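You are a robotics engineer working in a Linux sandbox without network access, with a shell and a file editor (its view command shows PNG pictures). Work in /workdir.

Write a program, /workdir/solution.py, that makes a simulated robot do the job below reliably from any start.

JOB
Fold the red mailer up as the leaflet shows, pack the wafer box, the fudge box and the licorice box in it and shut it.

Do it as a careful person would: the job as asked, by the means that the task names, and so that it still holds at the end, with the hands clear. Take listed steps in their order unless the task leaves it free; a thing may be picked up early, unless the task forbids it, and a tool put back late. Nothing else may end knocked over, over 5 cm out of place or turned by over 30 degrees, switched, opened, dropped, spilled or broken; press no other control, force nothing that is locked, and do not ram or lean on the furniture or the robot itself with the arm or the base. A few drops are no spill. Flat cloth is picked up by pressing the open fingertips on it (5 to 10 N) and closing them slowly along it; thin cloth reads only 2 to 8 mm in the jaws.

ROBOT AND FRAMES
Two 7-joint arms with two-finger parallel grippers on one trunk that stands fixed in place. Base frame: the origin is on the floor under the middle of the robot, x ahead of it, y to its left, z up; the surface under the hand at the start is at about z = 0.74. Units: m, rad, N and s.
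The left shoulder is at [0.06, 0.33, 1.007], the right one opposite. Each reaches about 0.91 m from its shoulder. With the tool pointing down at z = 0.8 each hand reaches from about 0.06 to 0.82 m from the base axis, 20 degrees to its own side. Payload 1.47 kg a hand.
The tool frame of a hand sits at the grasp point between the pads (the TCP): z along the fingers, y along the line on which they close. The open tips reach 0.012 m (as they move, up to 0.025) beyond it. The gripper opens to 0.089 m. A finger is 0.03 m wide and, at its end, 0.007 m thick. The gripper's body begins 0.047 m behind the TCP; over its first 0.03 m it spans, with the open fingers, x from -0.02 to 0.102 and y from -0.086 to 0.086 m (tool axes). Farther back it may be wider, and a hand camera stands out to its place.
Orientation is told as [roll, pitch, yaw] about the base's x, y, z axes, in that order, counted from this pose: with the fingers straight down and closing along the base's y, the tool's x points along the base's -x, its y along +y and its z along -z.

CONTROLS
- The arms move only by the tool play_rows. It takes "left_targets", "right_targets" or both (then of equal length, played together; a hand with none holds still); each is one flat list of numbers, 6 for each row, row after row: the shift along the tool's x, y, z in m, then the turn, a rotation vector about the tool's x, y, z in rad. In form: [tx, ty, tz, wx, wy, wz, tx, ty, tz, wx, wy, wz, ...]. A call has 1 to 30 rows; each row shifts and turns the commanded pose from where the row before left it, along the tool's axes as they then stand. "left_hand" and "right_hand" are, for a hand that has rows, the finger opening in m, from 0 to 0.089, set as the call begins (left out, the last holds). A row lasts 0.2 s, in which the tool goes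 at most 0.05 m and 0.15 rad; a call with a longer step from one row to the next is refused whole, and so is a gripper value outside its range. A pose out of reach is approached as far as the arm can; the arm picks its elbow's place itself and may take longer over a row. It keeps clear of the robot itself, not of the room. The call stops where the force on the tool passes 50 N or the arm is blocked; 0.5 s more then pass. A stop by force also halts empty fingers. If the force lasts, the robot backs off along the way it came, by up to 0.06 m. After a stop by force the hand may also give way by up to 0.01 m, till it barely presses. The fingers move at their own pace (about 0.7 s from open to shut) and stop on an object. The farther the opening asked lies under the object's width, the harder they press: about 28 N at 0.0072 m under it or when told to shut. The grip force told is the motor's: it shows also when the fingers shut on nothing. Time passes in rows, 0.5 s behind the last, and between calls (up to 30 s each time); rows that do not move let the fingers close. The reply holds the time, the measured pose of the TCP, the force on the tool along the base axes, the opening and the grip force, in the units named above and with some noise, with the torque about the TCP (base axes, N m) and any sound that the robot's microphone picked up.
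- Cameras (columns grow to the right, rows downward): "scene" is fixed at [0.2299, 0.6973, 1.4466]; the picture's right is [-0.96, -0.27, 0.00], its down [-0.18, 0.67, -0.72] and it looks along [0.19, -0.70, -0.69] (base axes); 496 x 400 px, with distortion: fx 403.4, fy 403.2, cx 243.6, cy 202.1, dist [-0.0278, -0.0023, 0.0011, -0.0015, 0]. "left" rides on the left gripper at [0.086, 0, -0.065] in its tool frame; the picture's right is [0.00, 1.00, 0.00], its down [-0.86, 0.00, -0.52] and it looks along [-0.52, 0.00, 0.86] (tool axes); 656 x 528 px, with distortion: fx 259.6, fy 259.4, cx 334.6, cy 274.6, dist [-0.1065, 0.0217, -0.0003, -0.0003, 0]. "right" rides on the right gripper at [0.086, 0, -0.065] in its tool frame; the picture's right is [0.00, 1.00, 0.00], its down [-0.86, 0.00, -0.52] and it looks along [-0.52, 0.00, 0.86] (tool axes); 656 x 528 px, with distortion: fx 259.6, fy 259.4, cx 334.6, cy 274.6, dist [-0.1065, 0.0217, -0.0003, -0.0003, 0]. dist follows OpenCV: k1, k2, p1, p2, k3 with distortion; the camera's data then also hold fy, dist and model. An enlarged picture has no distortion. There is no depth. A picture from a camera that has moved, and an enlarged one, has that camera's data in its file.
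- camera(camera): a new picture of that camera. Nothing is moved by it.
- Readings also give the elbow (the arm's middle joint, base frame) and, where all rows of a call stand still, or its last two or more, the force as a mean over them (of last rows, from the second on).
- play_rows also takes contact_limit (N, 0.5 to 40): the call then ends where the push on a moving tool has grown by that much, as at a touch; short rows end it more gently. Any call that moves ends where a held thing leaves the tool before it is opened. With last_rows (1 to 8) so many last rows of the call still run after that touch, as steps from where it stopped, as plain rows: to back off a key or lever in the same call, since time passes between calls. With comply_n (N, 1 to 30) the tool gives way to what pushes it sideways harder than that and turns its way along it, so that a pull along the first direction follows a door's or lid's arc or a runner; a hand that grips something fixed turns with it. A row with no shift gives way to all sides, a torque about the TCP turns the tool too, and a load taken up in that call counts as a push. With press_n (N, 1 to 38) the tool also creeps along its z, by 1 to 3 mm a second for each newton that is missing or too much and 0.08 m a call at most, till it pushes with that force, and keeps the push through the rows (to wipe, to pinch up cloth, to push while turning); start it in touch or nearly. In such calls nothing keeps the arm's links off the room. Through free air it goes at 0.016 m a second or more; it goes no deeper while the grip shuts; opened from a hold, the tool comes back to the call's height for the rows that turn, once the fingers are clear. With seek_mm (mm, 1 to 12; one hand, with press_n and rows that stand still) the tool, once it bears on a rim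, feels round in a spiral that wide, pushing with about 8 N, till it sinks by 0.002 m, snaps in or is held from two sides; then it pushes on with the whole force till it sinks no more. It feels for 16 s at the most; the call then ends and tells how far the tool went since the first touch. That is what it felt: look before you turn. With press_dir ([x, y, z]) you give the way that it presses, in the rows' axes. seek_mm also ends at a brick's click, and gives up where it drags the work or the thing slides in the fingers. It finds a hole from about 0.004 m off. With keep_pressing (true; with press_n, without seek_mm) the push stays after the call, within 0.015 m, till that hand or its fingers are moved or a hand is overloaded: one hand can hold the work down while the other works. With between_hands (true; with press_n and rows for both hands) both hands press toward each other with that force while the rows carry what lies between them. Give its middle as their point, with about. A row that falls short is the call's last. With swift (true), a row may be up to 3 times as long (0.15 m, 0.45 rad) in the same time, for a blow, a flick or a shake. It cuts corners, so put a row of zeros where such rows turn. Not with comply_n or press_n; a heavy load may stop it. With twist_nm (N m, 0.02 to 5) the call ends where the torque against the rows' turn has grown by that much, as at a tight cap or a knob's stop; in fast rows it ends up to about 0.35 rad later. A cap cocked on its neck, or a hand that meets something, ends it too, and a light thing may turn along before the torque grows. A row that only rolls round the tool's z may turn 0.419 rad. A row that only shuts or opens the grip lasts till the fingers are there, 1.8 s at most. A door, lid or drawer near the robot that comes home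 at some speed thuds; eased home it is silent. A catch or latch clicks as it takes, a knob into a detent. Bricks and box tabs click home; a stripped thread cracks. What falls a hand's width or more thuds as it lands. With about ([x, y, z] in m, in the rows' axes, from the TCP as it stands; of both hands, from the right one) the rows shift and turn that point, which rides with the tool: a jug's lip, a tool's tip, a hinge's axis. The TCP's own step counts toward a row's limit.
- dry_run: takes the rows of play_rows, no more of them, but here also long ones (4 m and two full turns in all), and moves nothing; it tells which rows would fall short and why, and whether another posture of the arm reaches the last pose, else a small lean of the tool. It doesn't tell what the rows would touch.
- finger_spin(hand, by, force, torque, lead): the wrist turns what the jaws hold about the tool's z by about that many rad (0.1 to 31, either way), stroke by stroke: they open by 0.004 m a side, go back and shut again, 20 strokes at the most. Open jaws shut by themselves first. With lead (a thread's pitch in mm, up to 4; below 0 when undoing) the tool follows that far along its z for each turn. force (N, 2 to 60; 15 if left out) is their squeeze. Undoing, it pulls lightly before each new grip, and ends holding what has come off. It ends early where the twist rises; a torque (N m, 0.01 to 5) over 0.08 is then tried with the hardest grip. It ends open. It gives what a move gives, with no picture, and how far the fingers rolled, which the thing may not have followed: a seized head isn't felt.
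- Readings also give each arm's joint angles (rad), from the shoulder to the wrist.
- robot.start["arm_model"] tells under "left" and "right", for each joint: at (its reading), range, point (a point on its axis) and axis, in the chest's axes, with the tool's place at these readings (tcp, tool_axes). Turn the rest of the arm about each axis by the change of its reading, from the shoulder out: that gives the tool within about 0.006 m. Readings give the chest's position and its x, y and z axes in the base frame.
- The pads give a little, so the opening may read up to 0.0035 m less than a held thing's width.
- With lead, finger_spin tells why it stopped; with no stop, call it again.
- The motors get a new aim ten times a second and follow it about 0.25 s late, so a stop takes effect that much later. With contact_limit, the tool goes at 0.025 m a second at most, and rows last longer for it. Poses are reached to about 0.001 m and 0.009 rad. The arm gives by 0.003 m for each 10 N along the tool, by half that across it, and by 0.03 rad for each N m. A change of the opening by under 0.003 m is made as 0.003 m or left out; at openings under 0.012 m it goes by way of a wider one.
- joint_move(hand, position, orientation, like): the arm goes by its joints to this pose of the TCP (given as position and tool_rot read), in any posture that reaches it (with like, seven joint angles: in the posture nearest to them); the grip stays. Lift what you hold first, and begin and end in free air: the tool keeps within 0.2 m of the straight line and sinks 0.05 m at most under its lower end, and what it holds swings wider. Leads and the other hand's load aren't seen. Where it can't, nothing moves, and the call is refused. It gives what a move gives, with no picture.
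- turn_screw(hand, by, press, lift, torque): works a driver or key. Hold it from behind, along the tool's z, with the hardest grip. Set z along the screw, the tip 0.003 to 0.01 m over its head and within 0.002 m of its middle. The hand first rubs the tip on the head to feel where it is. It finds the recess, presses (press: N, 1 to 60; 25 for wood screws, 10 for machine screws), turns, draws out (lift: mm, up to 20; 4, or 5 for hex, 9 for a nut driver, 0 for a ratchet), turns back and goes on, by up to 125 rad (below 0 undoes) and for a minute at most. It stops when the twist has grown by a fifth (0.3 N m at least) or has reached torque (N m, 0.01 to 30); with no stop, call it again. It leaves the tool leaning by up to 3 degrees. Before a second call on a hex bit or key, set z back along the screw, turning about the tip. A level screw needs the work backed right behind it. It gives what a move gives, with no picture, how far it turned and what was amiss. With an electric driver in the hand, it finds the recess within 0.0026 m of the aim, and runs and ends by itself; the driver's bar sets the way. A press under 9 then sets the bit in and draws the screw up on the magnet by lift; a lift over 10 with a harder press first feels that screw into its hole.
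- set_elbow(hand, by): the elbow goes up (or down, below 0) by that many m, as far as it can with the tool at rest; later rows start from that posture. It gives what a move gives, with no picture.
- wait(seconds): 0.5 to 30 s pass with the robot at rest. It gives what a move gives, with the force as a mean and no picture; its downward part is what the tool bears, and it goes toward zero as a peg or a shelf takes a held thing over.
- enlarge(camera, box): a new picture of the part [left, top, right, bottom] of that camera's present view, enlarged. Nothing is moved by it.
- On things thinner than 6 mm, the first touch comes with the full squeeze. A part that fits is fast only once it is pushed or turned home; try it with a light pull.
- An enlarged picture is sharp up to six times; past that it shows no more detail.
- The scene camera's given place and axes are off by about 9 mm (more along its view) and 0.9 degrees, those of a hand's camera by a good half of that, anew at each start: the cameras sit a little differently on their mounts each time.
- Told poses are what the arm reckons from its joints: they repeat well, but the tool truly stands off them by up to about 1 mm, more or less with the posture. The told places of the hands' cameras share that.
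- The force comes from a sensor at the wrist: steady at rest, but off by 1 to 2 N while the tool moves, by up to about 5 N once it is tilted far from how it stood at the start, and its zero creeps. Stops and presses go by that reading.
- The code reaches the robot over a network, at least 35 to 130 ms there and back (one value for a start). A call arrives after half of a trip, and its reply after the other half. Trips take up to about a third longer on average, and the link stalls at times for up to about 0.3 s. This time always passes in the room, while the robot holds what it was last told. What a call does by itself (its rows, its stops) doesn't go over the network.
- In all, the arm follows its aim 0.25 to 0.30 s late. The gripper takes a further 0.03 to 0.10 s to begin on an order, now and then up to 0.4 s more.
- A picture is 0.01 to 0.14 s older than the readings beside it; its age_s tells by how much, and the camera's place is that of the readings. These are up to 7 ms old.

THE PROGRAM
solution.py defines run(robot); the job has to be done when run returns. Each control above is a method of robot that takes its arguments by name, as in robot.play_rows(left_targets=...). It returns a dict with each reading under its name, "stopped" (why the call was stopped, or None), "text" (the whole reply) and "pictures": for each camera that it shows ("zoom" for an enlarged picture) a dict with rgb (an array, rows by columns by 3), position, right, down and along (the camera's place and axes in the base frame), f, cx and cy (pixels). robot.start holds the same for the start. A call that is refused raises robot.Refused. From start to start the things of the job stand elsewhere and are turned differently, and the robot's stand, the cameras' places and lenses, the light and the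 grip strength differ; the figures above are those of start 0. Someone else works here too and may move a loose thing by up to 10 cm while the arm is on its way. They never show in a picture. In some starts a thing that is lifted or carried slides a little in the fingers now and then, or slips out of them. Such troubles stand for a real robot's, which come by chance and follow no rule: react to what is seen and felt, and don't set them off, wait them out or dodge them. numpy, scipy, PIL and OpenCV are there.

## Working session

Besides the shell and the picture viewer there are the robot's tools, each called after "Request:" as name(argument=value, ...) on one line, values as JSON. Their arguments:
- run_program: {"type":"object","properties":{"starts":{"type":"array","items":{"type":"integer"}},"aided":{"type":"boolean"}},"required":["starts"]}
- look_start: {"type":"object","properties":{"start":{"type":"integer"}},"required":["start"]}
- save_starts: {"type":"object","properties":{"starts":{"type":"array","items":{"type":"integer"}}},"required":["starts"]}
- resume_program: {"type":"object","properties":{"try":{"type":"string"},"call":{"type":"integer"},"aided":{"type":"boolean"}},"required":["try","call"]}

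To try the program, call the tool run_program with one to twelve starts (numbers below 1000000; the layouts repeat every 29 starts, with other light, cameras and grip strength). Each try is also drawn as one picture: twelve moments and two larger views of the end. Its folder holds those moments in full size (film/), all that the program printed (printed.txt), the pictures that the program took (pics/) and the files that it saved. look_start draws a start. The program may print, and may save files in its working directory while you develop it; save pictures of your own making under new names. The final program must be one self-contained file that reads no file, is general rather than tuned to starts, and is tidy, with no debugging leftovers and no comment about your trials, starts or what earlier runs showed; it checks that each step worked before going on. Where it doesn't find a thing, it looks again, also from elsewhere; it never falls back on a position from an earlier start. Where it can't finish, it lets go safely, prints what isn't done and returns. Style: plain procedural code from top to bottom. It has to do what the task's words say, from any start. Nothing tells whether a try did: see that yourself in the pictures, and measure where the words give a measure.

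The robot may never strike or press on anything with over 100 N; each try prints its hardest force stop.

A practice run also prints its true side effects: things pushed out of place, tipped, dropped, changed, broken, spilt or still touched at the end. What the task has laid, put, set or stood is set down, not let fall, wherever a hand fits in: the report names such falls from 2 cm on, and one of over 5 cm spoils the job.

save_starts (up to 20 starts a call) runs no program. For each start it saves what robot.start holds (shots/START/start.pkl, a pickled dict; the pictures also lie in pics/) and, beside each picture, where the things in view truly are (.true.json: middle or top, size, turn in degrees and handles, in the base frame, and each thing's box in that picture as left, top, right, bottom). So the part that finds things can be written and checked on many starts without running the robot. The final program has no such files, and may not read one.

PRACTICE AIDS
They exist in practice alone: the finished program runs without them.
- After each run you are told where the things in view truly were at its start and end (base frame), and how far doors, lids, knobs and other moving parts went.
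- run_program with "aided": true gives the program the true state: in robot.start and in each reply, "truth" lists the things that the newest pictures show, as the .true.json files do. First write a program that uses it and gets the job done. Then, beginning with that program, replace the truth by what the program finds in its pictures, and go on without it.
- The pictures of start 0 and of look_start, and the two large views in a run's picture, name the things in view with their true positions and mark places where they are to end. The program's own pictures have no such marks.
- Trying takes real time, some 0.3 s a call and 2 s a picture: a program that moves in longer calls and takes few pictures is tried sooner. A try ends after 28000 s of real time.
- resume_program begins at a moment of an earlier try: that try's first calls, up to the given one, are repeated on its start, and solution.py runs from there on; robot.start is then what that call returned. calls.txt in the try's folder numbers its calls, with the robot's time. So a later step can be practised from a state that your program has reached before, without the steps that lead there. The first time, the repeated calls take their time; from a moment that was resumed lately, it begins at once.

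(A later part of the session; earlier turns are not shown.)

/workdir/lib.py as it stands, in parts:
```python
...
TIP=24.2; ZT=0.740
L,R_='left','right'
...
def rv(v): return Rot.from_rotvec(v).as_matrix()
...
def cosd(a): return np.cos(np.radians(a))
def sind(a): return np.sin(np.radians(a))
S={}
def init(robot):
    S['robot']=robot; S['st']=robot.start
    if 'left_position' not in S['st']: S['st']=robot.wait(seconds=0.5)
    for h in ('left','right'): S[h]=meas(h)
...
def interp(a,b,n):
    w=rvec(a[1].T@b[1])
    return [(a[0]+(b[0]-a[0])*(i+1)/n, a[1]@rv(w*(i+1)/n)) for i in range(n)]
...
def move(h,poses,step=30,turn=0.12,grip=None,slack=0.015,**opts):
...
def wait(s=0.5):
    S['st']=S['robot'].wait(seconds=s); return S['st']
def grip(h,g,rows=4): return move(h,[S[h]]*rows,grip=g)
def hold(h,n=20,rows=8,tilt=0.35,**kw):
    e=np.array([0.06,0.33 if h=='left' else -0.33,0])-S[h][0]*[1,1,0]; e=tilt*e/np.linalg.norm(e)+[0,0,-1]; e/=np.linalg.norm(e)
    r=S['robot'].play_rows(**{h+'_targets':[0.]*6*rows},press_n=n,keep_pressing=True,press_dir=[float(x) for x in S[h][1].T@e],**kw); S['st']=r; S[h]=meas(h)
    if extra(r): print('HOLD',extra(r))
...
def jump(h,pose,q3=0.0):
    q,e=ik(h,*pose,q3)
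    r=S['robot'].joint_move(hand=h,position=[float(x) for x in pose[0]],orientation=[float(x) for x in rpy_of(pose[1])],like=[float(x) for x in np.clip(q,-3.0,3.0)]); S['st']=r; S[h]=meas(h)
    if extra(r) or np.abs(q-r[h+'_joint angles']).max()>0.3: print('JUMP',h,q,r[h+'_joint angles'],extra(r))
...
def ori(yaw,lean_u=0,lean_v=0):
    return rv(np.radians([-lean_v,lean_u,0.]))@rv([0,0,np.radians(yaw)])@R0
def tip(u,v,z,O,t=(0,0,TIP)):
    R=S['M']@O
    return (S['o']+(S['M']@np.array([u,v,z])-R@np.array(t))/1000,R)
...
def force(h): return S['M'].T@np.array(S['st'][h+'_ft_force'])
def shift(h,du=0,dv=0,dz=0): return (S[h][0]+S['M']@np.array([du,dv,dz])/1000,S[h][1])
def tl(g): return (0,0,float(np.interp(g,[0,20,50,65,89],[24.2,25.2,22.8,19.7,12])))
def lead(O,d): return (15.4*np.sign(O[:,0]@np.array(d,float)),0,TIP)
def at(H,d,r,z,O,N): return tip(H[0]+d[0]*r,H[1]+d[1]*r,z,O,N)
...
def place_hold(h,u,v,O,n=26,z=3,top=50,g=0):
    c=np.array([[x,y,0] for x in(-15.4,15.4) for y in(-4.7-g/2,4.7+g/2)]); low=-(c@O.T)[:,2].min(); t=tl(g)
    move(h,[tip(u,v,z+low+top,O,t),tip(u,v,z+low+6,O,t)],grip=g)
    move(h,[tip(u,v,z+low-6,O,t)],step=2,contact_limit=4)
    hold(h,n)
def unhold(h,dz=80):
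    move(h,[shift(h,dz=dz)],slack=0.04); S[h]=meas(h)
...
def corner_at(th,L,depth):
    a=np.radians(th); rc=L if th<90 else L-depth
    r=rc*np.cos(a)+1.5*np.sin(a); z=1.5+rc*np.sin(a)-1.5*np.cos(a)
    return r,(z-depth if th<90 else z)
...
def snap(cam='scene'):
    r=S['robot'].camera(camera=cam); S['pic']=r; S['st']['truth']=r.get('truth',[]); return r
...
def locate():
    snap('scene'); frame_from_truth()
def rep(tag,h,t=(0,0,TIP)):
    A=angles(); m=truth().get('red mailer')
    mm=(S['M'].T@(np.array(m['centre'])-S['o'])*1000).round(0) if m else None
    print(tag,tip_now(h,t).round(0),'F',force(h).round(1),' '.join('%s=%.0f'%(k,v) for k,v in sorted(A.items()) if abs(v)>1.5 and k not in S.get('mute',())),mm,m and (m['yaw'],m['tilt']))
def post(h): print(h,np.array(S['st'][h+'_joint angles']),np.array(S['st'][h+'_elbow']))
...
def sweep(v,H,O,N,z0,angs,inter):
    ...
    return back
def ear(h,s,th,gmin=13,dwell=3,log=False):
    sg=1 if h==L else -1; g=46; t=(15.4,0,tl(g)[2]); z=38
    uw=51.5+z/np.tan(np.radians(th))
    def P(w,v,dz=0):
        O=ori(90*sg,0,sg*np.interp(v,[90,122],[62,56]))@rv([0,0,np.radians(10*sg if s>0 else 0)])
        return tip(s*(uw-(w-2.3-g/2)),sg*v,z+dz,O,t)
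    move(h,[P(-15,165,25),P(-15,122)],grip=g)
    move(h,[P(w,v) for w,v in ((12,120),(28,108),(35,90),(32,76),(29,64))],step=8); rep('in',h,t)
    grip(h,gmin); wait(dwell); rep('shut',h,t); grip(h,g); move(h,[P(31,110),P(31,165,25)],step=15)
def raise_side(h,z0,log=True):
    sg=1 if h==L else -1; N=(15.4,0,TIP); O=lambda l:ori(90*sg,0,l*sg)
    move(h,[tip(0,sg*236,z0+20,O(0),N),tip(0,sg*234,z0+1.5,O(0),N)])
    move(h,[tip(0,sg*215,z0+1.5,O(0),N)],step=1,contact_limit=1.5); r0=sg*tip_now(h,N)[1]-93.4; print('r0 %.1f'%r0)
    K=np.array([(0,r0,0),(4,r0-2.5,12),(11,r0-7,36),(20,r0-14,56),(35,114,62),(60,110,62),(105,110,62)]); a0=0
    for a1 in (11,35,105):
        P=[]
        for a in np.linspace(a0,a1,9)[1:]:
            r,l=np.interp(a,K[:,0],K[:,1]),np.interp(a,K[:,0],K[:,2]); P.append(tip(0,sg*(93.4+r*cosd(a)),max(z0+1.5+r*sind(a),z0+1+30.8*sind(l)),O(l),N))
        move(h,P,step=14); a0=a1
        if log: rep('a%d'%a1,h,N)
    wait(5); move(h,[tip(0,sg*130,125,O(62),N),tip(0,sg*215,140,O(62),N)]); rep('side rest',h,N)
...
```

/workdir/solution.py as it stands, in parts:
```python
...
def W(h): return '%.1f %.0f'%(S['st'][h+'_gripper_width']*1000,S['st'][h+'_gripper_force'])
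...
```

Request:
resume_program(try="053_start4", call=157, aided=true)

```text
start 4: the program ran to its end; ended at 391 s after 12 calls; force stops 1, the hardest at 50 N; side effects: treat box is still touched; picture: runs/055_start4/film.png
truly, at the start (base frame, m): red mailer middle [0.41, 0.077, 0.741], turned -91.0 degrees; wafer box middle [0.384, -0.244, 0.758], turned 83.0 degrees; red mailer inside top [0.414, 0.077, 0.743], turned -91.0 degrees; fudge box middle [0.469, -0.247, 0.759], turned 88.0 degrees; licorice box middle [0.554, -0.25, 0.758], turned 93.0 degrees; red mailer back wall middle [0.493, 0.075, 0.741], turned to -0.0 degrees (shut 90.0, open 0.0); treat board middle [0.469, -0.247, 0.744], turned 88.0 degrees; red mailer left back ear middle [0.495, 0.187, 0.741], turned to 0.0 degrees (shut 90.0, open 0.0); red mailer left outer wall middle [0.413, 0.202, 0.741], turned to -0.0 degrees (shut 90.0, open 0.0); red mailer lid middle [0.575, 0.073, 0.741], turned to -0.0 degrees (shut 90.0, open 0.0); red mailer front wall middle [0.328, 0.079, 0.741], turned to 0.0 degrees (shut 90.0, open 0.0); red mailer right back ear middle [0.489, -0.038, 0.741], turned to 0.0 degrees (shut 90.0, open 0.0); red mailer right outer wall middle [0.407, -0.048, 0.741], turned to -0.0 degrees (shut 90.0, open 0.0); red mailer left wall top middle [0.414, 0.237, 0.741], turned to -0.0 degrees (shut 90.0, open 0.0); red mailer left lid wing middle [0.577, 0.178, 0.741], turned to 0.0 degrees (shut 90.0, open 0.0); red mailer left front ear middle [0.331, 0.191, 0.741], turned to -0.0 degrees (shut 90.0, open 0.0)
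truly, at the end (base frame, m): red mailer middle [0.415, 0.124, 0.741], turned -96.0 degrees; wafer box middle [0.384, -0.244, 0.758], turned 83.0 degrees; red mailer inside top [0.419, 0.124, 0.743], turned -96.0 degrees; fudge box middle [0.469, -0.247, 0.759], turned 88.0 degrees; licorice box middle [0.554, -0.25, 0.758], turned 93.0 degrees; red mailer left back ear middle [0.459, 0.207, 0.775], turned to 96.6 degrees (shut 90.0, open 0.0); red mailer left front ear middle [0.388, 0.212, 0.775], turned to 101.7 degrees (shut 90.0, open 0.0); red mailer right inner wall middle [0.406, 0.023, 0.809], turned to 70.6 degrees (shut 90.0, open 0.0); red mailer left outer wall middle [0.427, 0.248, 0.742], turned to 0.4 degrees (shut 90.0, open 0.0); red mailer right front ear middle [0.372, 0.037, 0.775], turned to 88.4 degrees (shut 90.0, open 0.0); red mailer right wall top middle [0.403, -0.006, 0.796], turned to 36.0 degrees (shut 90.0, open 0.0); red mailer back wall middle [0.473, 0.118, 0.773], turned to 78.4 degrees (shut 90.0, open 0.0); red mailer front wall middle [0.358, 0.13, 0.772], turned to 79.0 degrees (shut 90.0, open 0.0); red mailer right outer wall middle [0.405, 0.012, 0.767], turned to 53.5 degrees (shut 90.0, open 0.0); red mailer right back ear middle [0.442, 0.03, 0.775], turned to 88.3 degrees (shut 90.0, open 0.0); red mailer left wall top middle [0.431, 0.283, 0.742], turned to -0.1 degrees (shut 90.0, open 0.0)
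truly, parts that move: red mailer back wall turns from 90 (shut) to 0 (open) degrees: -0 at the start, -0 to 79 on the way, 78.4 at the end; red mailer left back ear turns from 90 (shut) to 0 (open) degrees: 0 at the start, 0 to 96.7 on the way, 96.6 at the end; red mailer left outer wall turns from 90 (shut) to 0 (open) degrees: -0 at the start, -0 to 0.4 on the way, 0.4 at the end; red mailer lid turns from 90 (shut) to 0 (open) degrees: -0 at the start, -0.6 to -0 on the way, -0.6 at the end; red mailer front wall turns from 90 (shut) to 0 (open) degrees: 0 at the start, 0 to 79 on the way, 79 at the end; red mailer right back ear turns from 90 (shut) to 0 (open) degrees: 0 at the start, 0 to 118.6 on the way, 88.3 at the end; red mailer right outer wall turns from 90 (shut) to 0 (open) degrees: -0 at the start, -0 to 95 on the way, 53.5 at the end; red mailer left wall top turns from 90 (shut) to 0 (open) degrees: -0 at the start, -0.2 to -0 on the way, -0.1 at the end
frame 0.428 0.131 -2.8
TEXT stopped in row 3 (left hand): the force on the tool passed its limit at 50 N (the readings are from after the stop); the commanded pose is now the measured one
in 18.1 7 [  7. -87.  26.] F [ 0.9  0.3 -1.3] Rbe=89 Rfe=89 Rinner=111 Router=90 Rtop=59 back=77 front=77 [ 0. -1.  2.] (-92.0, 0)
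touch 17.8 6 [  7. -86.  26.] F [-0.   0.2 -1.1] Rbe=89 Rfe=89 Rinner=112 Router=90 Rtop=58 back=77 front=77 [0. 0. 2.] (-92.0, 0)
n12 17.8 6 [  8. -85.  19.] F [ 0.1 -2.8  8.2] Rbe=89 Rfe=89 Rinner=113 Router=90 Rtop=58 back=78 front=77 [1. 1. 1.] (-92.0, 0)
n20 17.0 5 [  8. -85.  14.] F [-3.  -7.  21.4] Rbe=90 Rfe=90 Rinner=117 Router=90 Rtop=54 back=78 front=78 [-0.  1.  1.] (-92.0, 0)
n28 17.0 6 [  8. -85.  14.] F [-4.5 -8.5 27.3] Rbe=90 Rfe=90 Rinner=116 Router=90 Rtop=56 back=78 front=78 [-0.  1.  1.] (-92.0, 0)
n35 17.8 6 [  8. -85.  13.] F [ -5.9 -11.8  35.9] Rbe=90 Rfe=90 Rinner=114 Router=90 Rtop=58 back=79 front=78 [-0.  1.  1.] (-92.0, 0)
shut 13.3 20 [  8. -85.  13.] F [-3.4 -8.9 31.3] Rbe=90 Rfe=90 Rinner=118 Router=90 Rtop=59 back=79 front=79 [-3.  4.  2.] (-90.0, 0)
open [  7. -85.  13.] F [-0.4  0.5  1.3] Rbe=89 Rfe=89 Rinner=111 Router=90 Rtop=55 back=79 front=79 [-2.  1.  1.] (-90.0, 0)
away [-35. -88.  87.] F [ 0.2 -0.5 -1.1] Rbe=88 Rfe=88 Rinner=71 Router=54 Rtop=36 back=78 front=79 [-13.  -8.   1.] (-96.0, 0)
```

```bash
cd /workdir && for r in 030 047 048 049 050; do echo == $r; cat runs/${r}_start4/printed.txt | cut -c1-170 | tail -22; done
```

```text
== 030
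frame [0.433 0.138 0.74 ] -2.8
TEXT stopped in row 2 (right hand): the held thing left the tool; the commanded pose is now the measured one
frame [0.43  0.135 0.74 ] -2.8
135 0 reached 134.2 [-3.4 -0.7  1.9] rest 73.0 73.0 [0.43, 0.135, 0.741] 0
150 0 reached 142.4 [-5.1  1.4  4.5] rest 79.3 79.3 [0.43, 0.135, 0.741] 0
162 0 reached 142.1 [-5.1  1.3  4.1] rest 81.2 81.2 [0.431, 0.135, 0.741] 0
172 0 reached 142.9 [-5.3  0.3  4.3] rest 82.3 82.3 [0.431, 0.135, 0.741] 0
== 047
frame 0.426 0.135 -2.0
10.0
front [-14.  44.  34.] F [-4.6 -0.1  7.6] Lfe=-8 Rfe=-8 back=5 front=139 [2. 0. 1.] (-93.0, 0)
front rest [-79. 199. 140.] F [-0.6  0.3  0. ] Lfe=-1 Rfe=-1 back=5 front=83 [2. 0. 1.] (-93.0, 0)
frame 0.424 0.132 -3.0
end 268 16
TEXT left hand out of reach, approached as far as the arm can: row 2 (row 2: joint 7 at its end (1 is at the shoulder); short by 0.019 m and 0.0 rad)
Traceback (most recent call last):
  File "solution.py", line 197, in run
    sweep(-45,51.5,O,N,z0,(8,30,50,90,115,135,146),([0,15,30,45,90,140],[2,3,4,2,4,25]))
    ~~~~~^^^^^^^^^^^^^^^^^^^^^^^^^^^^^^^^^^^^^^^^^^^^^^^^^^^^^^^^^^^^^^^^^^^^^^^^^^^^^^^
  File "solution.py", line 156, in sweep
    move('left',[tip(ue+12,v,max(tip_now(L,N)[2],ze),O,N),tip(ue+10,v,z0+max(1.5,ze-20),O,N)])
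    ~~~~^^^^^^^^^^^^^^^^^^^^^^^^^^^^^^^^^^^^^^^^^^^^^^^^^^^^^^^^^^^^^^^^^^^^^^^^^^^^^^^^^^^^^^
  File "solution.py", line 42, in move
    elif np.linalg.norm(meas(h)[0]-S[h][0])>slack or 'out of reach' in r['text']: raise RuntimeError('SHORT %s %s %s'%(h,(meas(h)[0]-S[h][0])*1000,r[h+'_joint angles']))
                                                                                  ^^^^^^^^^^^^^^^^^^^^^^^^^^^^^^^^^^^^^^^^^^^^^^^^^^^^^^^^^^^^^^^^^^^^^^^^^^^^^^^^^^^^^^^
RuntimeError: SHORT left [  4.02  19.74 100.75] [0.803, 1.428, -1.658, 0.822, 1.527, 1.714, 3.063]
== 048
frame 0.428 0.135 -3.0
[0.361, 0.764, 0.049, 1.094, -0.042, 1.269, -2.784]
frame 0.424 0.131 -3.1
end 268 16
th8 [263. -44.  16.] F [2.5 1.1 0.6] Rfe=-1 lid=1 tuck=19 [0. 0. 2.] (-93.0, 0)
th30 [235. -46.  92.] F [ 1.   0.3 -0.1] Rfe=-1 lid=9 tuck=22 [0. 0. 2.] (-93.0, 0)
th50 [189. -46. 146.] F [ 0.9  0.4 -0.3] Rfe=-1 back=34 lid=13 tuck=25 [0. 0. 2.] (-93.0, 0)
th90 [ 51. -45. 191.] F [0.7 0.5 0.6] Rfe=-1 back=80 lid=11 tuck=21 [0. 0. 2.] (-93.0, 0)
th115 [-34. -45. 171.] F [0.2 0.6 0.5] Rfe=-1 back=108 front=83 lid=9 tuck=20 [0. 0. 2.] (-93.0, 0)
th135 [-85. -45. 134.] F [-0.   0.7  0.9] Rfe=-1 back=128 front=83 lid=8 tuck=20 [0. 0. 2.] (-93.0, 0)
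th146 [-107.  -45.  106.] F [ 0.  -0.4  1.3] Rbe=-2 Rfe=-1 back=136 front=83 lid=12 tuck=20 [0. 0. 2.] (-93.0, 0)
[0.51, -0.234, 0.222, 2.587, 0.058, 0.771, -2.51]
released [ -8. -45. 255.] F [-0.7  0.2  0. ] Rbe=-1 Rfe=-1 back=79 front=83 lid=1 tuck=17 [0. 0. 2.] (-93.0, 0)
== 049
frame 0.424 0.131 -3.0
[-0.501, 0.454, 0.009, 2.063, 0.862, 1.456, -2.611]
w12 v120 [ 75. 120.  38.] F [ 1.6  0.6 -0.3] Lbe=22 Rbe=-1 Rfe=-1 [-1. -0.  2.] (-93.0, 0)
w28 v108 [ 58. 108.  38.] F [1.2 2.1 0.1] Lbe=54 Lfe=-1 Rbe=-1 Rfe=-1 [-1. -0.  2.] (-93.0, 0)
w35 v90 [52. 90. 38.] F [ 0.9  2.2 -0.1] Lbe=92 Lfe=-1 Rbe=-1 Rfe=-1 [-1. -0.  2.] (-93.0, 0)
w31 v62 [58. 71. 42.] F [ 0.4 14.3  7.6] Lbe=133 Lfe=-1 Lw=1 Rbe=-1 Rfe=-1 Router=1 back=86 [0. 0. 3.] (-93.0, 1)
shut 12.6 1 [55. 62. 38.] F [ 0.  -0.1 -0.5] Lbe=164 Lfe=-1 Rbe=-1 Rfe=-1 back=84 [2. 0. 2.] (-94.0, 0)
rest [ 55. 165.  59.] F [ 0.2  0.7 -0.1] Lbe=97 Lfe=-1 Rbe=-1 Rfe=-1 [2. 0. 2.] (-94.0, 0)
shut 7.0 8 [-51.  62.  38.] F [ 2.2 -0.1  0.1] Lbe=97 Lfe=172 Rbe=-1 Rfe=-1 front=86 [0. 0. 2.] (-93.0, 0)
rest [-52. 166.  58.] F [0.1 1.  0.2] Lbe=97 Lfe=102 Rbe=-1 Rfe=-1 [0. 0. 2.] (-93.0, 0)
[-0.555, 0.368, 0.019, 2.382, 0.855, 1.316, -2.803]
== 050
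frame 0.424 0.131 -3.0
frame 0.424 0.131 -3.0
in [ 56. -65.  38.] F [ 1.9 -1.3 -1.4] Lbe=97 Lfe=102 Rbe=136 Rfe=-1 back=80 [0. 0. 2.] (-93.0, 0)
shut [ 55. -64.  38.] F [ 0.1  0.4 -2.2] Lbe=97 Rbe=163 Rfe=-1 Rw=1 back=86 [5. 0. 2.] (-92.0, 0)
in [-52. -64.  39.] F [ 2.8 -1.1 -1.4] Lbe=97 Lfe=102 Rbe=95 Rfe=139 front=81 [5. 0. 2.] (-92.0, 0)
shut [-53. -63.  38.] F [ 4.4  0.3 -0.5] Lbe=97 Lfe=102 Rbe=95 Rfe=166 front=78 [3. 0. 2.] (-93.0, 0)
frame 0.427 0.131 -2.7
ears [  -4. -245.   70.] F [-0.3 -0.1 -0.2] Lbe=97 Lfe=102 back=78 front=77 [0. 0. 1.] (-93.0, 0)
r0 66.9 z0 0.5 lifted [   1. -214.   43.] F [-0.8 -4.8  1.7] Lbe=97 Lfe=102 Rinner=17 Router=1 Rtop=19 back=78 front=77 [0. 0. 1.] (-93.0, 0)
set [   0. -240.   44.] F [-0.1 -0.   0. ] Lbe=97 Lfe=102 Rinner=2 Rtop=4 back=78 front=77 [0. 0. 1.] (-93.0, 0)
```

```bash
cd /workdir && for r in 047 048 049 050; do echo == $r; sed -n '/^def run/,$p' runs/${r}_start4/solution.py; done; sed -n 38,56p runs/047_start4/calls.txt | tr '\n' ';'; cat geo.py | head -60
```

```text
== 047
def run(robot):
    init(robot); locate()
    O=ori(0,-1,0); N=lead(O,(-1,0,0)); jump('left',tip(250,150,200,O,N))
    Oh=ori(0,-35,0); jump('right',tip(100,-60,120,Oh))
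    place_hold('right',170,0,Oh,g=50); move('left',[tip(280,15,100,O,N)],grip=0); locate()
    for k in range(3):
        z0,O,N,ok=first_lift('left',(214.5,15),(1,0),55.6,0,n=11,top=38,rows=16)
        if ok: break
    else: return
    unhold(R_,60); Oh=ori(0,-20,0); move(R_,[tip(-72,0,60,Oh)]); place_hold('right',-72,0,Oh,g=50); locate()
    back=sweep(0,-51.5,O,N,z0,(8,25,45,54,62),([0,8,15,30,45],[2,3.5,5,7,7]))
    move('left',back[:-10]); move('left',[shift('left',du=25),tip(285,0,150,O,N),tip(200,150,150,O,N)]); snap('scene'); rep('released','left',N)
    unhold('right',60); move('right',[shift('right',dv=-100,dz=40)])
    Oh=ori(180,10,-35); jump('right',tip(10,-100,120,Oh))
    place_hold('right',15,-25,Oh,26)
    O=ori(180,1,0); N=lead(O,(1,0,0)); jump('left',tip(-130,80,120,O,N)); locate(); print(angles()['front'])
    if angles()['front']<5: return
    H=np.array((-51.5,45)); d=(-1,0)
    swing('left',H,d,63,O,N,angles()['front'],90,z0)
    P=[]
    for b in np.linspace(90,144,10)[1:]:
        Ob=ori(180,-(b-90)*0.5,0); P.append(at(H,d,*corner_at(b,63,15),Ob,N))
    move('left',P); rep('front',"left",N); wait(20)
    move('left',P[::-1]+[at(H,d,25,52,O,N),at(H,d,30,120,O,N),tip(-80,200,140,O,N)]); rep('front rest',"left",N)
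    O=ori(0,-1,0); N=lead(O,(-1,0,0))
    jump('left',tip(150,200,150,O,N)); move('left',[tip(285,0,100,O,N)],grip=0)
    unhold('right',90); Oh=ori(90,0,-10)
    move('right',[shift(R_,dv=-150,dz=30)]); jump(R_,tip(0,-200,120,Oh)); place_hold('right',0,-195,Oh,26,g=50); locate()
    sweep(-45,51.5,O,N,z0,(8,30,50,90,115,135,146),([0,15,30,45,90,140],[2,3,4,2,4,25]))
    wait(20); print(S['st']['left_joint angles'])
    move('left',[shift('left',dz=60),shift('left',du=100,dz=150)]); snap('scene'); rep('released','left',N)
== 048
def run(robot):
    init(robot); locate(); z0=0.4
    O=ori(0,-1,0); N=lead(O,(-1,0,0))
    unhold('right',90); Oh=ori(90,0,-10)
    move('right',[shift(R_,dv=-150,dz=30)]); jump(R_,tip(0,-200,120,Oh)); place_hold('right',0,-195,Oh,26,g=50)
    move(L,[shift(L,dz=40)]); jump('left',tip(240,-45,150,O,N)); print(S['st']['left_joint angles']); locate()
    sweep(-45,51.5,O,N,z0,(8,30,50,90,115,135,146),([0,15,30,45,90,140],[2,3,4,2,4,25]))
    wait(20); print(S['st']['left_joint angles'])
    move('left',[shift('left',dz=60),shift('left',du=100,dz=150)]); snap('scene'); rep('released','left',N)
== 049
def run(robot):
    init(robot); locate(); A=angles()
    move(L,[tip(0,200,260,ori(0,-1,0))]); jump(L,tip(40,200,90,ori(90,0,62))); print(S['st']['left_joint angles']); snap()
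    ear(L,1,A['back']); ear(L,-1,A['front'],gmin=8,log=False); snap('left'); print(S['st']['left_joint angles'])
== 050
def run(robot):
    init(robot); locate(); A=angles()
    unhold(R_,90); move(R_,[shift(R_,dv=-60,dz=40)])
    Oh=ori(-90,0,10); move(L,[shift(L,dv=60,dz=80)]); jump(L,tip(0,200,120,Oh)); place_hold(L,0,195,Oh,26,g=50)
    jump(R_,tip(40,-200,100,ori(-90,0,-56))); locate()
    ear(R_,1,79); ear(R_,-1,81); move(R_,[shift(R_,dv=-50,dz=60)])
    unhold(L,90); Oh=ori(-90,0,10); move(L,[tip(0,50,100,Oh)],grip=0); place_hold(L,0,50,Oh,26,top=70)
    O=ori(-90,0,1); move(R_,[tip(0,-245,70,O)],grip=0); locate(); rep('ears',R_)
    for k in range(3):
        z0,O,N,ok=first_lift(R_,(0,-160),(0,-1),67,-90,n=7,top=40,rows=16)
        if ok: break
    snap('right'); rep('set',R_,N)
38 83.4 s play_rows;39 85.9 s play_rows;40 86.0 s camera;41 87.2 s play_rows;42 88.7 s play_rows;43 90.2 s play_rows;44 92.8 s joint_move;45 94.7 s play_rows;46 96.4 s play_rows;47 98.7 s play_rows;48 103.3 s joint_move;49 103.5 s camera;50 108.4 s play_rows;51 111.2 s play_rows;52 131.8 s wait;53 137.0 s play_rows;54 141.3 s joint_move;55 144.6 s play_rows;56 146.6 s play_rows;import numpy as np, cv2
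from scipy.spatial.transform import Rotation as Rot
def rv(v): return Rot.from_rotvec(v).as_matrix()
R0=np.diag([-1.,1,-1])
def ori(yaw,lean_u=0,lean_v=0):
    return rv(np.radians([-lean_v,lean_u,0.]))@rv([0,0,np.radians(yaw)])@R0
def sym(p): return p+[(u,-v) for u,v in p[::-1]]
PAN={'base':(None,None,None,[(-51.5,-93.4),(51.5,-93.4),(51.5,93.4),(-51.5,93.4)]),
 'front':('base',(-51.5,0),(0,1),sym([(-51.5,89.9),(-114,89.9)])),
 'back':('base',(51.5,0),(0,-1),sym([(51.5,89.9),(114.6,89.9)])),
 'lid':('back',(114.6,0),(0,-1),sym([(114.6,82.1),(214.5,82.1)])),
 'tuck':('lid',(214.5,0),(0,-1),sym([(214.5,77),(252,77),(264,71),(270,57)]))}
for n,s in (('L',1),('R',-1)):
    m=lambda p:[(u,s*v) for u,v in p]
    ear=[(54.5,89.9),(54.5,132),(58,135),(97,135),(110,112),(112,89.9)]
    PAN['bear'+n]=('back',(0,s*89.9),(s,0),m(ear))
    PAN['fear'+n]=('front',(0,s*89.9),(s,0),m([(-u,v) for u,v in ear]))
    PAN['wing'+n]=('lid',(0,s*82.1),(s,0),m([(117,82.1),(124,100),(140,119),(165,137),(192,137),(211,82.1)]))
    PAN['outer'+n]=('base',(0,s*93.4),(s,0),m([(-53,93.4),(53,93.4),(53,156.4),(-53,156.4)]))
    PAN['top'+n]=('outer'+n,(0,s*156.4),(s,0),m([(-50,156.4),(50,156.4),(50,163.2),(-50,163.2)]))
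    PAN['inner'+n]=('top'+n,(0,s*163.2),(s,0),m([(-49.5,163.2),(49.5,163.2),(46,224),(-46,224)]))
def frames(A):
    F={'base':(np.eye(3),np.array([0,0,1.5]))}
    for k,(par,piv,ax,_) in PAN.items():
        if par is None: continue
        R,t=F[par]; Q=rv(np.radians(A.get(k,0))*np.array([*ax,0.])); p=np.array([*piv,0.])
        F[k]=(R@Q,t+R@(p-Q@p))
    return F
def boxpts(x,y,z,st=3.):
    g=[np.linspace(a,b,max(2,int(abs(b-a)/st)+1)) for a,b in (x,y,z)]
    P=np.stack(np.meshgrid(*g,indexing='ij'),-1); m=np.zeros(P.shape[:3],bool)
    m[[0,-1]]=True; m[:,[0,-1]]=True; m[:,:,[0,-1]]=True
    return P[m]
def seg(a,b,hx,r):
    n=int(np.linalg.norm(np.subtract(a,b))/3)+2
    return np.vstack([boxpts((-hx,hx),(-r,r),(-r,r),5)+[0,*(np.array(a)+(np.subtract(b,a))*t)] for t in np.linspace(0,1,n)])
def tiplen(g): return np.interp(g,[0,20,50,65,89],[24.2,25.0,22.8,19.7,12])
def gripper(g=0):
    T=tiplen(g); parts={}
    el=np.array([np.interp(g,[0,45,89],[50,70,86]),np.interp(g,[0,45,89],[-36,-49,-66])])
    pad=np.vstack([boxpts((-15.4,15.4),(g/2,g/2+6),(T-38,T),2),boxpts((-9,9),(g/2+6,g/2+13),(T-38,T-9),2)])
    link=np.vstack([seg((g/2+10,T-44),(g/2+29,T-60),13,5),seg((g/2+29,T-60),el+[-5,-4],7,4),seg((g/2+9,T-44),(g/4+15,-50),14,5)])
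    parts['pad']=np.vstack([pad,pad*[1,-1,1]]); parts['link']=np.vstack([link,link*[1,-1,1]])
    b=[]
    for z in np.arange(-45,-290,-4.):
        hx=np.interp(z,[-150,-45],[37,24]); hy=np.interp(z,[-150,-100,-45],[40,50,51])
        t=np.linspace(0,2*np.pi,60); e=0.5 if z>-150 else 1
        b.append(np.c_[hx*np.sign(np.cos(t))*abs(np.cos(t))**e,hy*np.sign(np.sin(t))*abs(np.sin(t))**e,z+0*t])
    b.append(boxpts((-20,20),(-46,46),(-46,-45),5))
    parts['body']=np.vstack(b); parts['block']=boxpts((-57,-33),(-15,15),(-116,-80),4)
    c=boxpts((-13,13),(-15,15),(-13,13),4)@rv([0,-0.545,0]).T+[89.5,0,-80.5]
    st=np.array([[35+45*t,y,-122+30*t+dz] for t in np.linspace(0,1,14) for y in(-6,6) for dz in (-5,5)])
    parts['cam']=np.vstack([c,st])
    return parts
_G={}
def hand(p,O,g=0,t=None):
    if g not in _G: _G[g]=gripper(g)
    t=np.array([0,0,tiplen(g)]) if t is None else np.array(t)
    return {k:(P-t)@O.T+p for k,P in _G[g].items()}
def pdist(P,poly):
```

```bash
cd /workdir
cat > e1.py <<'E'
def run(robot):
    init(robot); locate(); h=L; N=(-15.4,0,TIP); rep('start',h)
    unhold(R_,60); move(R_,[shift(R_,dv=-60,dz=30)]); rep('free',h)
    e=[float(x) for x in S[h][1].T@S['M']@[0.2,0,-1]]
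    for n in (10,15,20,26):
        move(h,[S[h]]*8,press_n=n,press_dir=e); rep('n%d '%n,h)
    snap(h); wait(10); rep('dwell',h)
    move(h,[shift(h,du=-25,dz=30),shift(h,du=-70,dz=50),shift(h,du=-80,dz=120)],slack=.04); rep('rest',h)
E
cat lib.py e1.py > solution.py
```

```text
(no output)
```

Request:
resume_program(try="047_start4", call=51, aided=true)

```text
start 4: the program ran to its end; ended at 136 s after 10 calls; force stops 0; side effects: none; picture: runs/056_start4/film.png
truly, at the start (base frame, m): red mailer middle [0.41, 0.077, 0.741], turned -91.0 degrees; wafer box middle [0.384, -0.244, 0.758], turned 83.0 degrees; red mailer inside top [0.414, 0.077, 0.743], turned -91.0 degrees; fudge box middle [0.469, -0.247, 0.759], turned 88.0 degrees; licorice box middle [0.554, -0.25, 0.758], turned 93.0 degrees; red mailer back wall middle [0.493, 0.075, 0.741], turned to -0.0 degrees (shut 90.0, open 0.0); treat board middle [0.469, -0.247, 0.744], turned 88.0 degrees; red mailer left back ear middle [0.495, 0.187, 0.741], turned to 0.0 degrees (shut 90.0, open 0.0); red mailer left outer wall middle [0.413, 0.202, 0.741], turned to -0.0 degrees (shut 90.0, open 0.0); red mailer lid middle [0.575, 0.073, 0.741], turned to -0.0 degrees (shut 90.0, open 0.0); red mailer front wall middle [0.328, 0.079, 0.741], turned to 0.0 degrees (shut 90.0, open 0.0); red mailer right back ear middle [0.489, -0.038, 0.741], turned to 0.0 degrees (shut 90.0, open 0.0); red mailer right outer wall middle [0.407, -0.048, 0.741], turned to -0.0 degrees (shut 90.0, open 0.0); red mailer left wall top middle [0.414, 0.237, 0.741], turned to -0.0 degrees (shut 90.0, open 0.0); red mailer left lid wing middle [0.577, 0.178, 0.741], turned to 0.0 degrees (shut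 90.0, open 0.0); red mailer left front ear middle [0.331, 0.191, 0.741], turned to -0.0 degrees (shut 90.0, open 0.0)
truly, at the end (base frame, m): red mailer middle [0.431, 0.135, 0.746], turned -94.0 degrees; wafer box middle [0.384, -0.244, 0.758], turned 83.0 degrees; red mailer inside top [0.435, 0.135, 0.747], turned -94.0 degrees; licorice box middle [0.554, -0.25, 0.758], turned 93.0 degrees; red mailer right front ear middle [0.367, 0.029, 0.781], turned to -25.2 degrees (shut 90.0, open 0.0); red mailer right outer wall middle [0.423, 0.011, 0.746], turned to 0.0 degrees (shut 90.0, open 0.0); red mailer right wall top middle [0.421, -0.024, 0.746], turned to -0.0 degrees (shut 90.0, open 0.0); red mailer right back ear middle [0.505, 0.018, 0.742], turned to 0.0 degrees (shut 90.0, open 0.0); red mailer front wall middle [0.383, 0.138, 0.781], turned to 91.9 degrees (shut 90.0, open 0.0); red mailer right inner wall middle [0.419, -0.058, 0.746], turned to -0.0 degrees (shut 90.0, open 0.0); red mailer left front ear middle [0.381, 0.249, 0.781], turned to -25.2 degrees (shut 90.0, open 0.0); red mailer back wall middle [0.514, 0.13, 0.742], turned to 4.9 degrees (shut 90.0, open 0.0); red mailer right lid wing middle [0.588, 0.02, 0.742], turned to 0.1 degrees (shut 90.0, open 0.0); red mailer lid middle [0.595, 0.125, 0.742], turned to -0.5 degrees (shut 90.0, open 0.0); red mailer left outer wall middle [0.439, 0.26, 0.746], turned to 0.0 degrees (shut 90.0, open 0.0); red mailer left wall top middle [0.441, 0.295, 0.746], turned to -0.0 degrees (shut 90.0, open 0.0)
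truly, parts that move: red mailer back wall turns from 90 (shut) to 0 (open) degrees: -0 at the start, -0 to 23.2 on the way, 4.9 at the end; red mailer left back ear turns from 90 (shut) to 0 (open) degrees: 0 at the start, 0 to 0 on the way, 0 at the end; red mailer left outer wall turns from 90 (shut) to 0 (open) degrees: -0 at the start, -0 to 3.6 on the way, 0 at the end; red mailer lid turns from 90 (shut) to 0 (open) degrees: -0 at the start, -0.5 to 13.2 on the way, -0.5 at the end; red mailer front wall turns from 90 (shut) to 0 (open) degrees: 0 at the start, 0 to 153.4 on the way, 91.9 at the end; red mailer right back ear turns from 90 (shut) to 0 (open) degrees: 0 at the start, 0 to 0 on the way, 0 at the end; red mailer right outer wall turns from 90 (shut) to 0 (open) degrees: -0 at the start, -0 to 3.6 on the way, 0 at the end; red mailer left wall top turns from 90 (shut) to 0 (open) degrees: -0 at the start, -0 to -0 on the way, -0 at the end
frame 0.428 0.135 -2.9
start [-31.  44.  26.] F [-4.6 -0.1  7.6] Lfe=-9 Rfe=-9 back=5 front=139 [0. 0. 1.] (-93.0, 0)
free [-29.  44.  26.] F [-3.   0.3  5.8] Lfe=-9 Rfe=-9 back=5 front=140 [0. 0. 1.] (-93.0, 0)
n10  [-28.  44.  25.] F [-2.8  0.6  8.8] Lfe=-11 Rfe=-11 back=5 front=142 [0. 0. 1.] (-93.0, 0)
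n15  [-27.  44.  22.] F [-3.8  0.5 13. ] Lfe=-19 Rfe=-19 back=5 front=145 [0. 0. 1.] (-93.0, 0)
n20  [-24.  44.  20.] F [-3.9  0.  18.3] Lfe=-28 Rfe=-28 back=5 front=149 [0. 0. 1.] (-93.0, 0)
n26  [-23.  44.  18.] F [-3.9  0.8 24.1] Lfe=-38 Rfe=-38 back=5 front=152 [0. 0. 1.] (-93.0, 0)
dwell [-23.  44.  17.] F [-3.2  0.5 24.9] Lfe=-48 Rfe=-48 back=5 front=153 [0. 0. 1.] (-93.0, 0)
rest [-104.   45.  128.] F [-0.3  0.5  0.1] Lfe=-25 Rfe=-25 back=5 front=92 [3. 0. 6.] (-94.0, 5)
```

```bash
cd /workdir
python3 - <<'E'
s=open('lib.py').read()
a=s.index('def ear(h'); b=s.index('def raise_side')
s=s[:a]+'''def W(h): return '%.1f/%.0f'%(S['st'][h+'_gripper_width']*1000,S['st'][h+'_gripper_force'])
def ear(h,s,th,gmin=10,dwell=3,log=False):
    sg=1 if h==L else -1; z=38
    uw=51.5+z/np.tan(np.radians(th))
    def P(w,v,g,dz=0):
        O=ori(90*sg,0,sg*np.interp(v,[90,122],[62,56]))@rv([0,0,np.radians(10*sg if s>0 else 0)])
        return tip(s*(uw-(w-g/2)),sg*v,z+dz,O,(15.4,0,tl(g)[2]))
    move(h,[P(-25,165,46,25),P(-25,122,46)],grip=46)
    move(h,[P(w,v,46) for w,v in ((10,120),(26,108),(33,90),(33,83))],step=8)
    for g,v in ((33,72),(25,66),(17,64),(gmin,64)):
        move(h,[P(g+0.5,v,g)]*2,grip=g)
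        if log: rep('g'+W(h),h)
    wait(dwell); rep('shut '+W(h),h)
    move(h,[P(26,72,32),P(32,85,32),P(32,110,32),P(32,165,32,25)],step=12,grip=32)
def base_hold(h,n=26):
    sg=1 if h==L else -1; O=ori(8*sg,-6,8*sg)
    jump(h,tip(-5,48*sg,130,O),0.5*sg); place_hold(h,0,48*sg,O,n,top=70)
'''+s[b:]
s=s.replace("def hold(h,n=20,rows=8,tilt=0.35,**kw):","def hold(h,n=20,rows=8,tilt=0.2,**kw):")
open('lib.py','w').write(s)
E
cat > e1.py <<'E'
def run(robot):
    init(robot); locate(); z0=0.4; N=(-15.4,0,TIP); O=ori(180,1,0); N=lead(O,(1,0,0)); H=np.array((-51.5,45)); d=(-1,0)
    P=[at(H,d,*corner_at(b,63,15),ori(180,-(b-90)*0.5,0),N) for b in np.linspace(90,153,10)[1:]]
    move(L,P); rep('front',L,N); wait(15); rep('front',L,N)
    move(L,P[::-1]+[at(H,d,20,52,O,N),at(H,d,30,120,O,N),tip(-80,200,140,O,N)]); rep('front rest',L,N)
    O=ori(0,-1,0); N=lead(O,(-1,0,0))
    unhold(R_,90); Oh=ori(90,0,-10)
    move(R_,[shift(R_,dv=-150,dz=30)]); jump(R_,tip(0,-200,120,Oh),-0.3); place_hold(R_,0,-195,Oh,26,g=50)
    move(L,[shift(L,dz=40)]); jump(L,tip(240,-45,150,O,N)); locate()
    sweep(-45,51.5,O,N,z0,(8,90,135),([0,15,30,45,90,140],[2,3,4,2,4,25]))
    Ob=ori(0,22,0); Q=lambda r,b:tip(51.5+r*cosd(b)+1.5*sind(b),-45,1.5+r*sind(b)-1.5*cosd(b),Ob,N)
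    for r,b in ((190,135),(140,134),(75,138),(75,149)):
        move(L,[Q(r,b)],step=12); rep('r%d'%r,L,N)
    wait(15); rep('dwell',L,N)
    move(L,[Q(80,130),Q(190,125),Q(260,120)],step=20); snap(); rep('released',L,N); post(L)
E
cat lib.py e1.py > solution.py
```

```text
(no output)
```

Request:
resume_program(try="047_start4", call=50, aided=true)

```text
start 4: the program ran to its end; ended at 192 s after 25 calls; force stops 0; side effects: treat box right inner is still touched; picture: runs/057_start4/film.png
truly, at the start (base frame, m): red mailer middle [0.41, 0.077, 0.741], turned -91.0 degrees; wafer box middle [0.384, -0.244, 0.758], turned 83.0 degrees; red mailer inside top [0.414, 0.077, 0.743], turned -91.0 degrees; fudge box middle [0.469, -0.247, 0.759], turned 88.0 degrees; licorice box middle [0.554, -0.25, 0.758], turned 93.0 degrees; red mailer back wall middle [0.493, 0.075, 0.741], turned to -0.0 degrees (shut 90.0, open 0.0); treat board middle [0.469, -0.247, 0.744], turned 88.0 degrees; red mailer left back ear middle [0.495, 0.187, 0.741], turned to 0.0 degrees (shut 90.0, open 0.0); red mailer left outer wall middle [0.413, 0.202, 0.741], turned to -0.0 degrees (shut 90.0, open 0.0); red mailer lid middle [0.575, 0.073, 0.741], turned to -0.0 degrees (shut 90.0, open 0.0); red mailer front wall middle [0.328, 0.079, 0.741], turned to 0.0 degrees (shut 90.0, open 0.0); red mailer right back ear middle [0.489, -0.038, 0.741], turned to 0.0 degrees (shut 90.0, open 0.0); red mailer right outer wall middle [0.407, -0.048, 0.741], turned to -0.0 degrees (shut 90.0, open 0.0); red mailer left wall top middle [0.414, 0.237, 0.741], turned to -0.0 degrees (shut 90.0, open 0.0); red mailer left lid wing middle [0.577, 0.178, 0.741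], turned to 0.0 degrees (shut 90.0, open 0.0); red mailer left front ear middle [0.331, 0.191, 0.741], turned to -0.0 degrees (shut 90.0, open 0.0)
truly, at the end (base frame, m): red mailer middle [0.423, 0.132, 0.742], turned -93.0 degrees; wafer box middle [0.384, -0.244, 0.758], turned 83.0 degrees; red mailer inside top [0.427, 0.132, 0.743], turned -93.0 degrees; fudge box middle [0.469, -0.247, 0.759], turned 88.0 degrees; licorice box middle [0.554, -0.25, 0.758], turned 93.0 degrees; red mailer right inner wall middle [0.414, -0.062, 0.741], turned to 0.2 degrees (shut 90.0, open 0.0); red mailer right wall top middle [0.415, -0.028, 0.741], turned to -0.2 degrees (shut 90.0, open 0.0); red mailer right outer wall middle [0.417, 0.007, 0.742], turned to -0.0 degrees (shut 90.0, open 0.0); red mailer right back ear middle [0.475, 0.017, 0.771], turned to -9.9 degrees (shut 90.0, open 0.0); red mailer right front ear middle [0.359, 0.023, 0.771], turned to -15.6 degrees (shut 90.0, open 0.0); red mailer tuck flap middle [0.474, 0.129, 0.931], turned to 16.4 degrees (shut 90.0, open 0.0); red mailer right lid wing middle [0.475, 0.024, 0.854], turned to 0.1 degrees (shut 90.0, open 0.0); red mailer lid middle [0.48, 0.129, 0.854], turned to 1.5 degrees (shut 90.0, open 0.0); treat board middle [0.469, -0.247, 0.744], turned 88.0 degrees; red mailer back wall middle [0.477, 0.129, 0.773], turned to 86.7 degrees (shut 90.0, open 0.0); red mailer front wall middle [0.371, 0.135, 0.773], turned to 87.3 degrees (shut 90.0, open 0.0)
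truly, parts that move: red mailer back wall turns from 90 (shut) to 0 (open) degrees: -0 at the start, -0 to 146 on the way, 86.7 at the end; red mailer left back ear turns from 90 (shut) to 0 (open) degrees: 0 at the start, -22.7 to 0 on the way, -22.7 at the end; red mailer left outer wall turns from 90 (shut) to 0 (open) degrees: -0 at the start, -0 to 3.6 on the way, 0 at the end; red mailer lid turns from 90 (shut) to 0 (open) degrees: -0 at the start, -0.5 to 13.2 on the way, 1.5 at the end; red mailer front wall turns from 90 (shut) to 0 (open) degrees: 0 at the start, 0 to 147.8 on the way, 87.3 at the end; red mailer right back ear turns from 90 (shut) to 0 (open) degrees: 0 at the start, -22.7 to 0 on the way, -9.9 at the end; red mailer right outer wall turns from 90 (shut) to 0 (open) degrees: -0 at the start, -0 to 3.6 on the way, -0 at the end; red mailer left wall top turns from 90 (shut) to 0 (open) degrees: -0 at the start, -0 to -0 on the way, -0 at the end
frame 0.427 0.135 -2.9
front [-11.  43.  31.] F [-8.6 -0.3 16.6] Lfe=-19 Rfe=-19 back=5 front=145 [1. 0. 1.] (-93.0, 0)
front [-9. 44. 29.] F [-4.4 -1.2 10.4] Lfe=-31 Rfe=-31 back=5 front=148 [1. 0. 1.] (-93.0, 0)
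front rest [-80. 200. 140.] F [-0.4  0.4  0.1] Lfe=-16 Rfe=-16 back=5 front=88 [1. 0. 1.] (-93.0, 0)
JUMP right [ 0.88 -0.04 -0.3   2.38  0.2   0.71  2.06] [0.525, -0.04, 0.054, 2.375, 0.222, 0.716, 2.039] []
frame 0.424 0.132 -3.1
end 268 16
th8 [264. -45.  16.] F [1.7 0.6 0.4] Rfe=-16 tuck=18 [0. 0. 2.] (-93.0, 0)
th90 [ 51. -45. 192.] F [0.4 0.1 0.2] Rfe=-16 back=80 lid=10 tuck=21 [-1. -0.  2.] (-93.0, 0)
th135 [-85. -44. 134.] F [0.2 0.3 0.5] Rfe=-16 back=127 front=88 lid=9 tuck=20 [-1. -0.  2.] (-93.0, 0)
r190 [-82. -45. 136.] F [-0.6  0.3  1.1] Rfe=-16 back=128 front=88 lid=7 tuck=19 [-1. -0.  2.] (-93.0, 0)
r140 [-45. -44. 101.] F [0.3 0.4 0.5] Rfe=-16 back=131 front=88 lid=6 tuck=17 [-1. -0.  2.] (-93.0, 0)
r75 [ -2. -45.  53.] F [ 0.  -0.3  4.1] Rbe=-2 Rfe=-16 back=136 front=88 lid=4 tuck=16 [-1. -0.  1.] (-93.0, 0)
r75 [ -6. -45.  47.] F [ 2.2  1.  12.8] Rbe=-7 Rfe=-16 back=141 front=88 lid=9 tuck=16 [-1. -0.  1.] (-93.0, 0)
dwell [-10. -44.  43.] F [0.7 0.5 7.1] Lbe=-23 Rbe=-23 Rfe=-16 back=146 front=87 lid=5 tuck=16 [-1. -0.  1.] (-93.0, 0)
released [-78. -44. 226.] F [-0.6  0.3  0.1] Rbe=-10 Rfe=-16 back=87 front=87 tuck=16 [-1. -0.  2.] (-93.0, 0)
left [ 0.43 -0.01  0.12  1.98  0.18  1.51 -2.69] [0.1 0.3 1.3]
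```

```bash
cd /workdir && tail -1 runs/057_start4/calls.txt && cat > e1.py <<'E'
def run(robot):
    init(robot); locate()
    unhold(R_,90); move(R_,[shift(R_,dv=-60,dz=40)])
    move(L,[tip(-90,60,230,ori(0,10,0))]); base_hold(L); post(L)
    jump(R_,tip(60,-200,100,ori(-90,0,-56)),-0.6); locate(); post(R_)
    ear(R_,1,87,log=True); rep('rest',R_); ear(R_,-1,87,log=True); move(R_,[shift(R_,dv=-30,dz=90)]); snap(R_); rep('rest',R_); post(R_); print(force(L))
    unhold(L,130); move(L,[shift(L,dv=150)]); base_hold(R_); post(R_)
    jump(L,tip(60,200,100,ori(90,0,56))); locate(); post(L)
    ear(L,1,87); ear(L,-1,87); move(L,[shift(L,dv=30,dz=90)]); snap(L); rep('rest',L); post(L); print(force(R_))
E
cat lib.py e1.py > solution.py
```

```text
75 192.3 s camera
```

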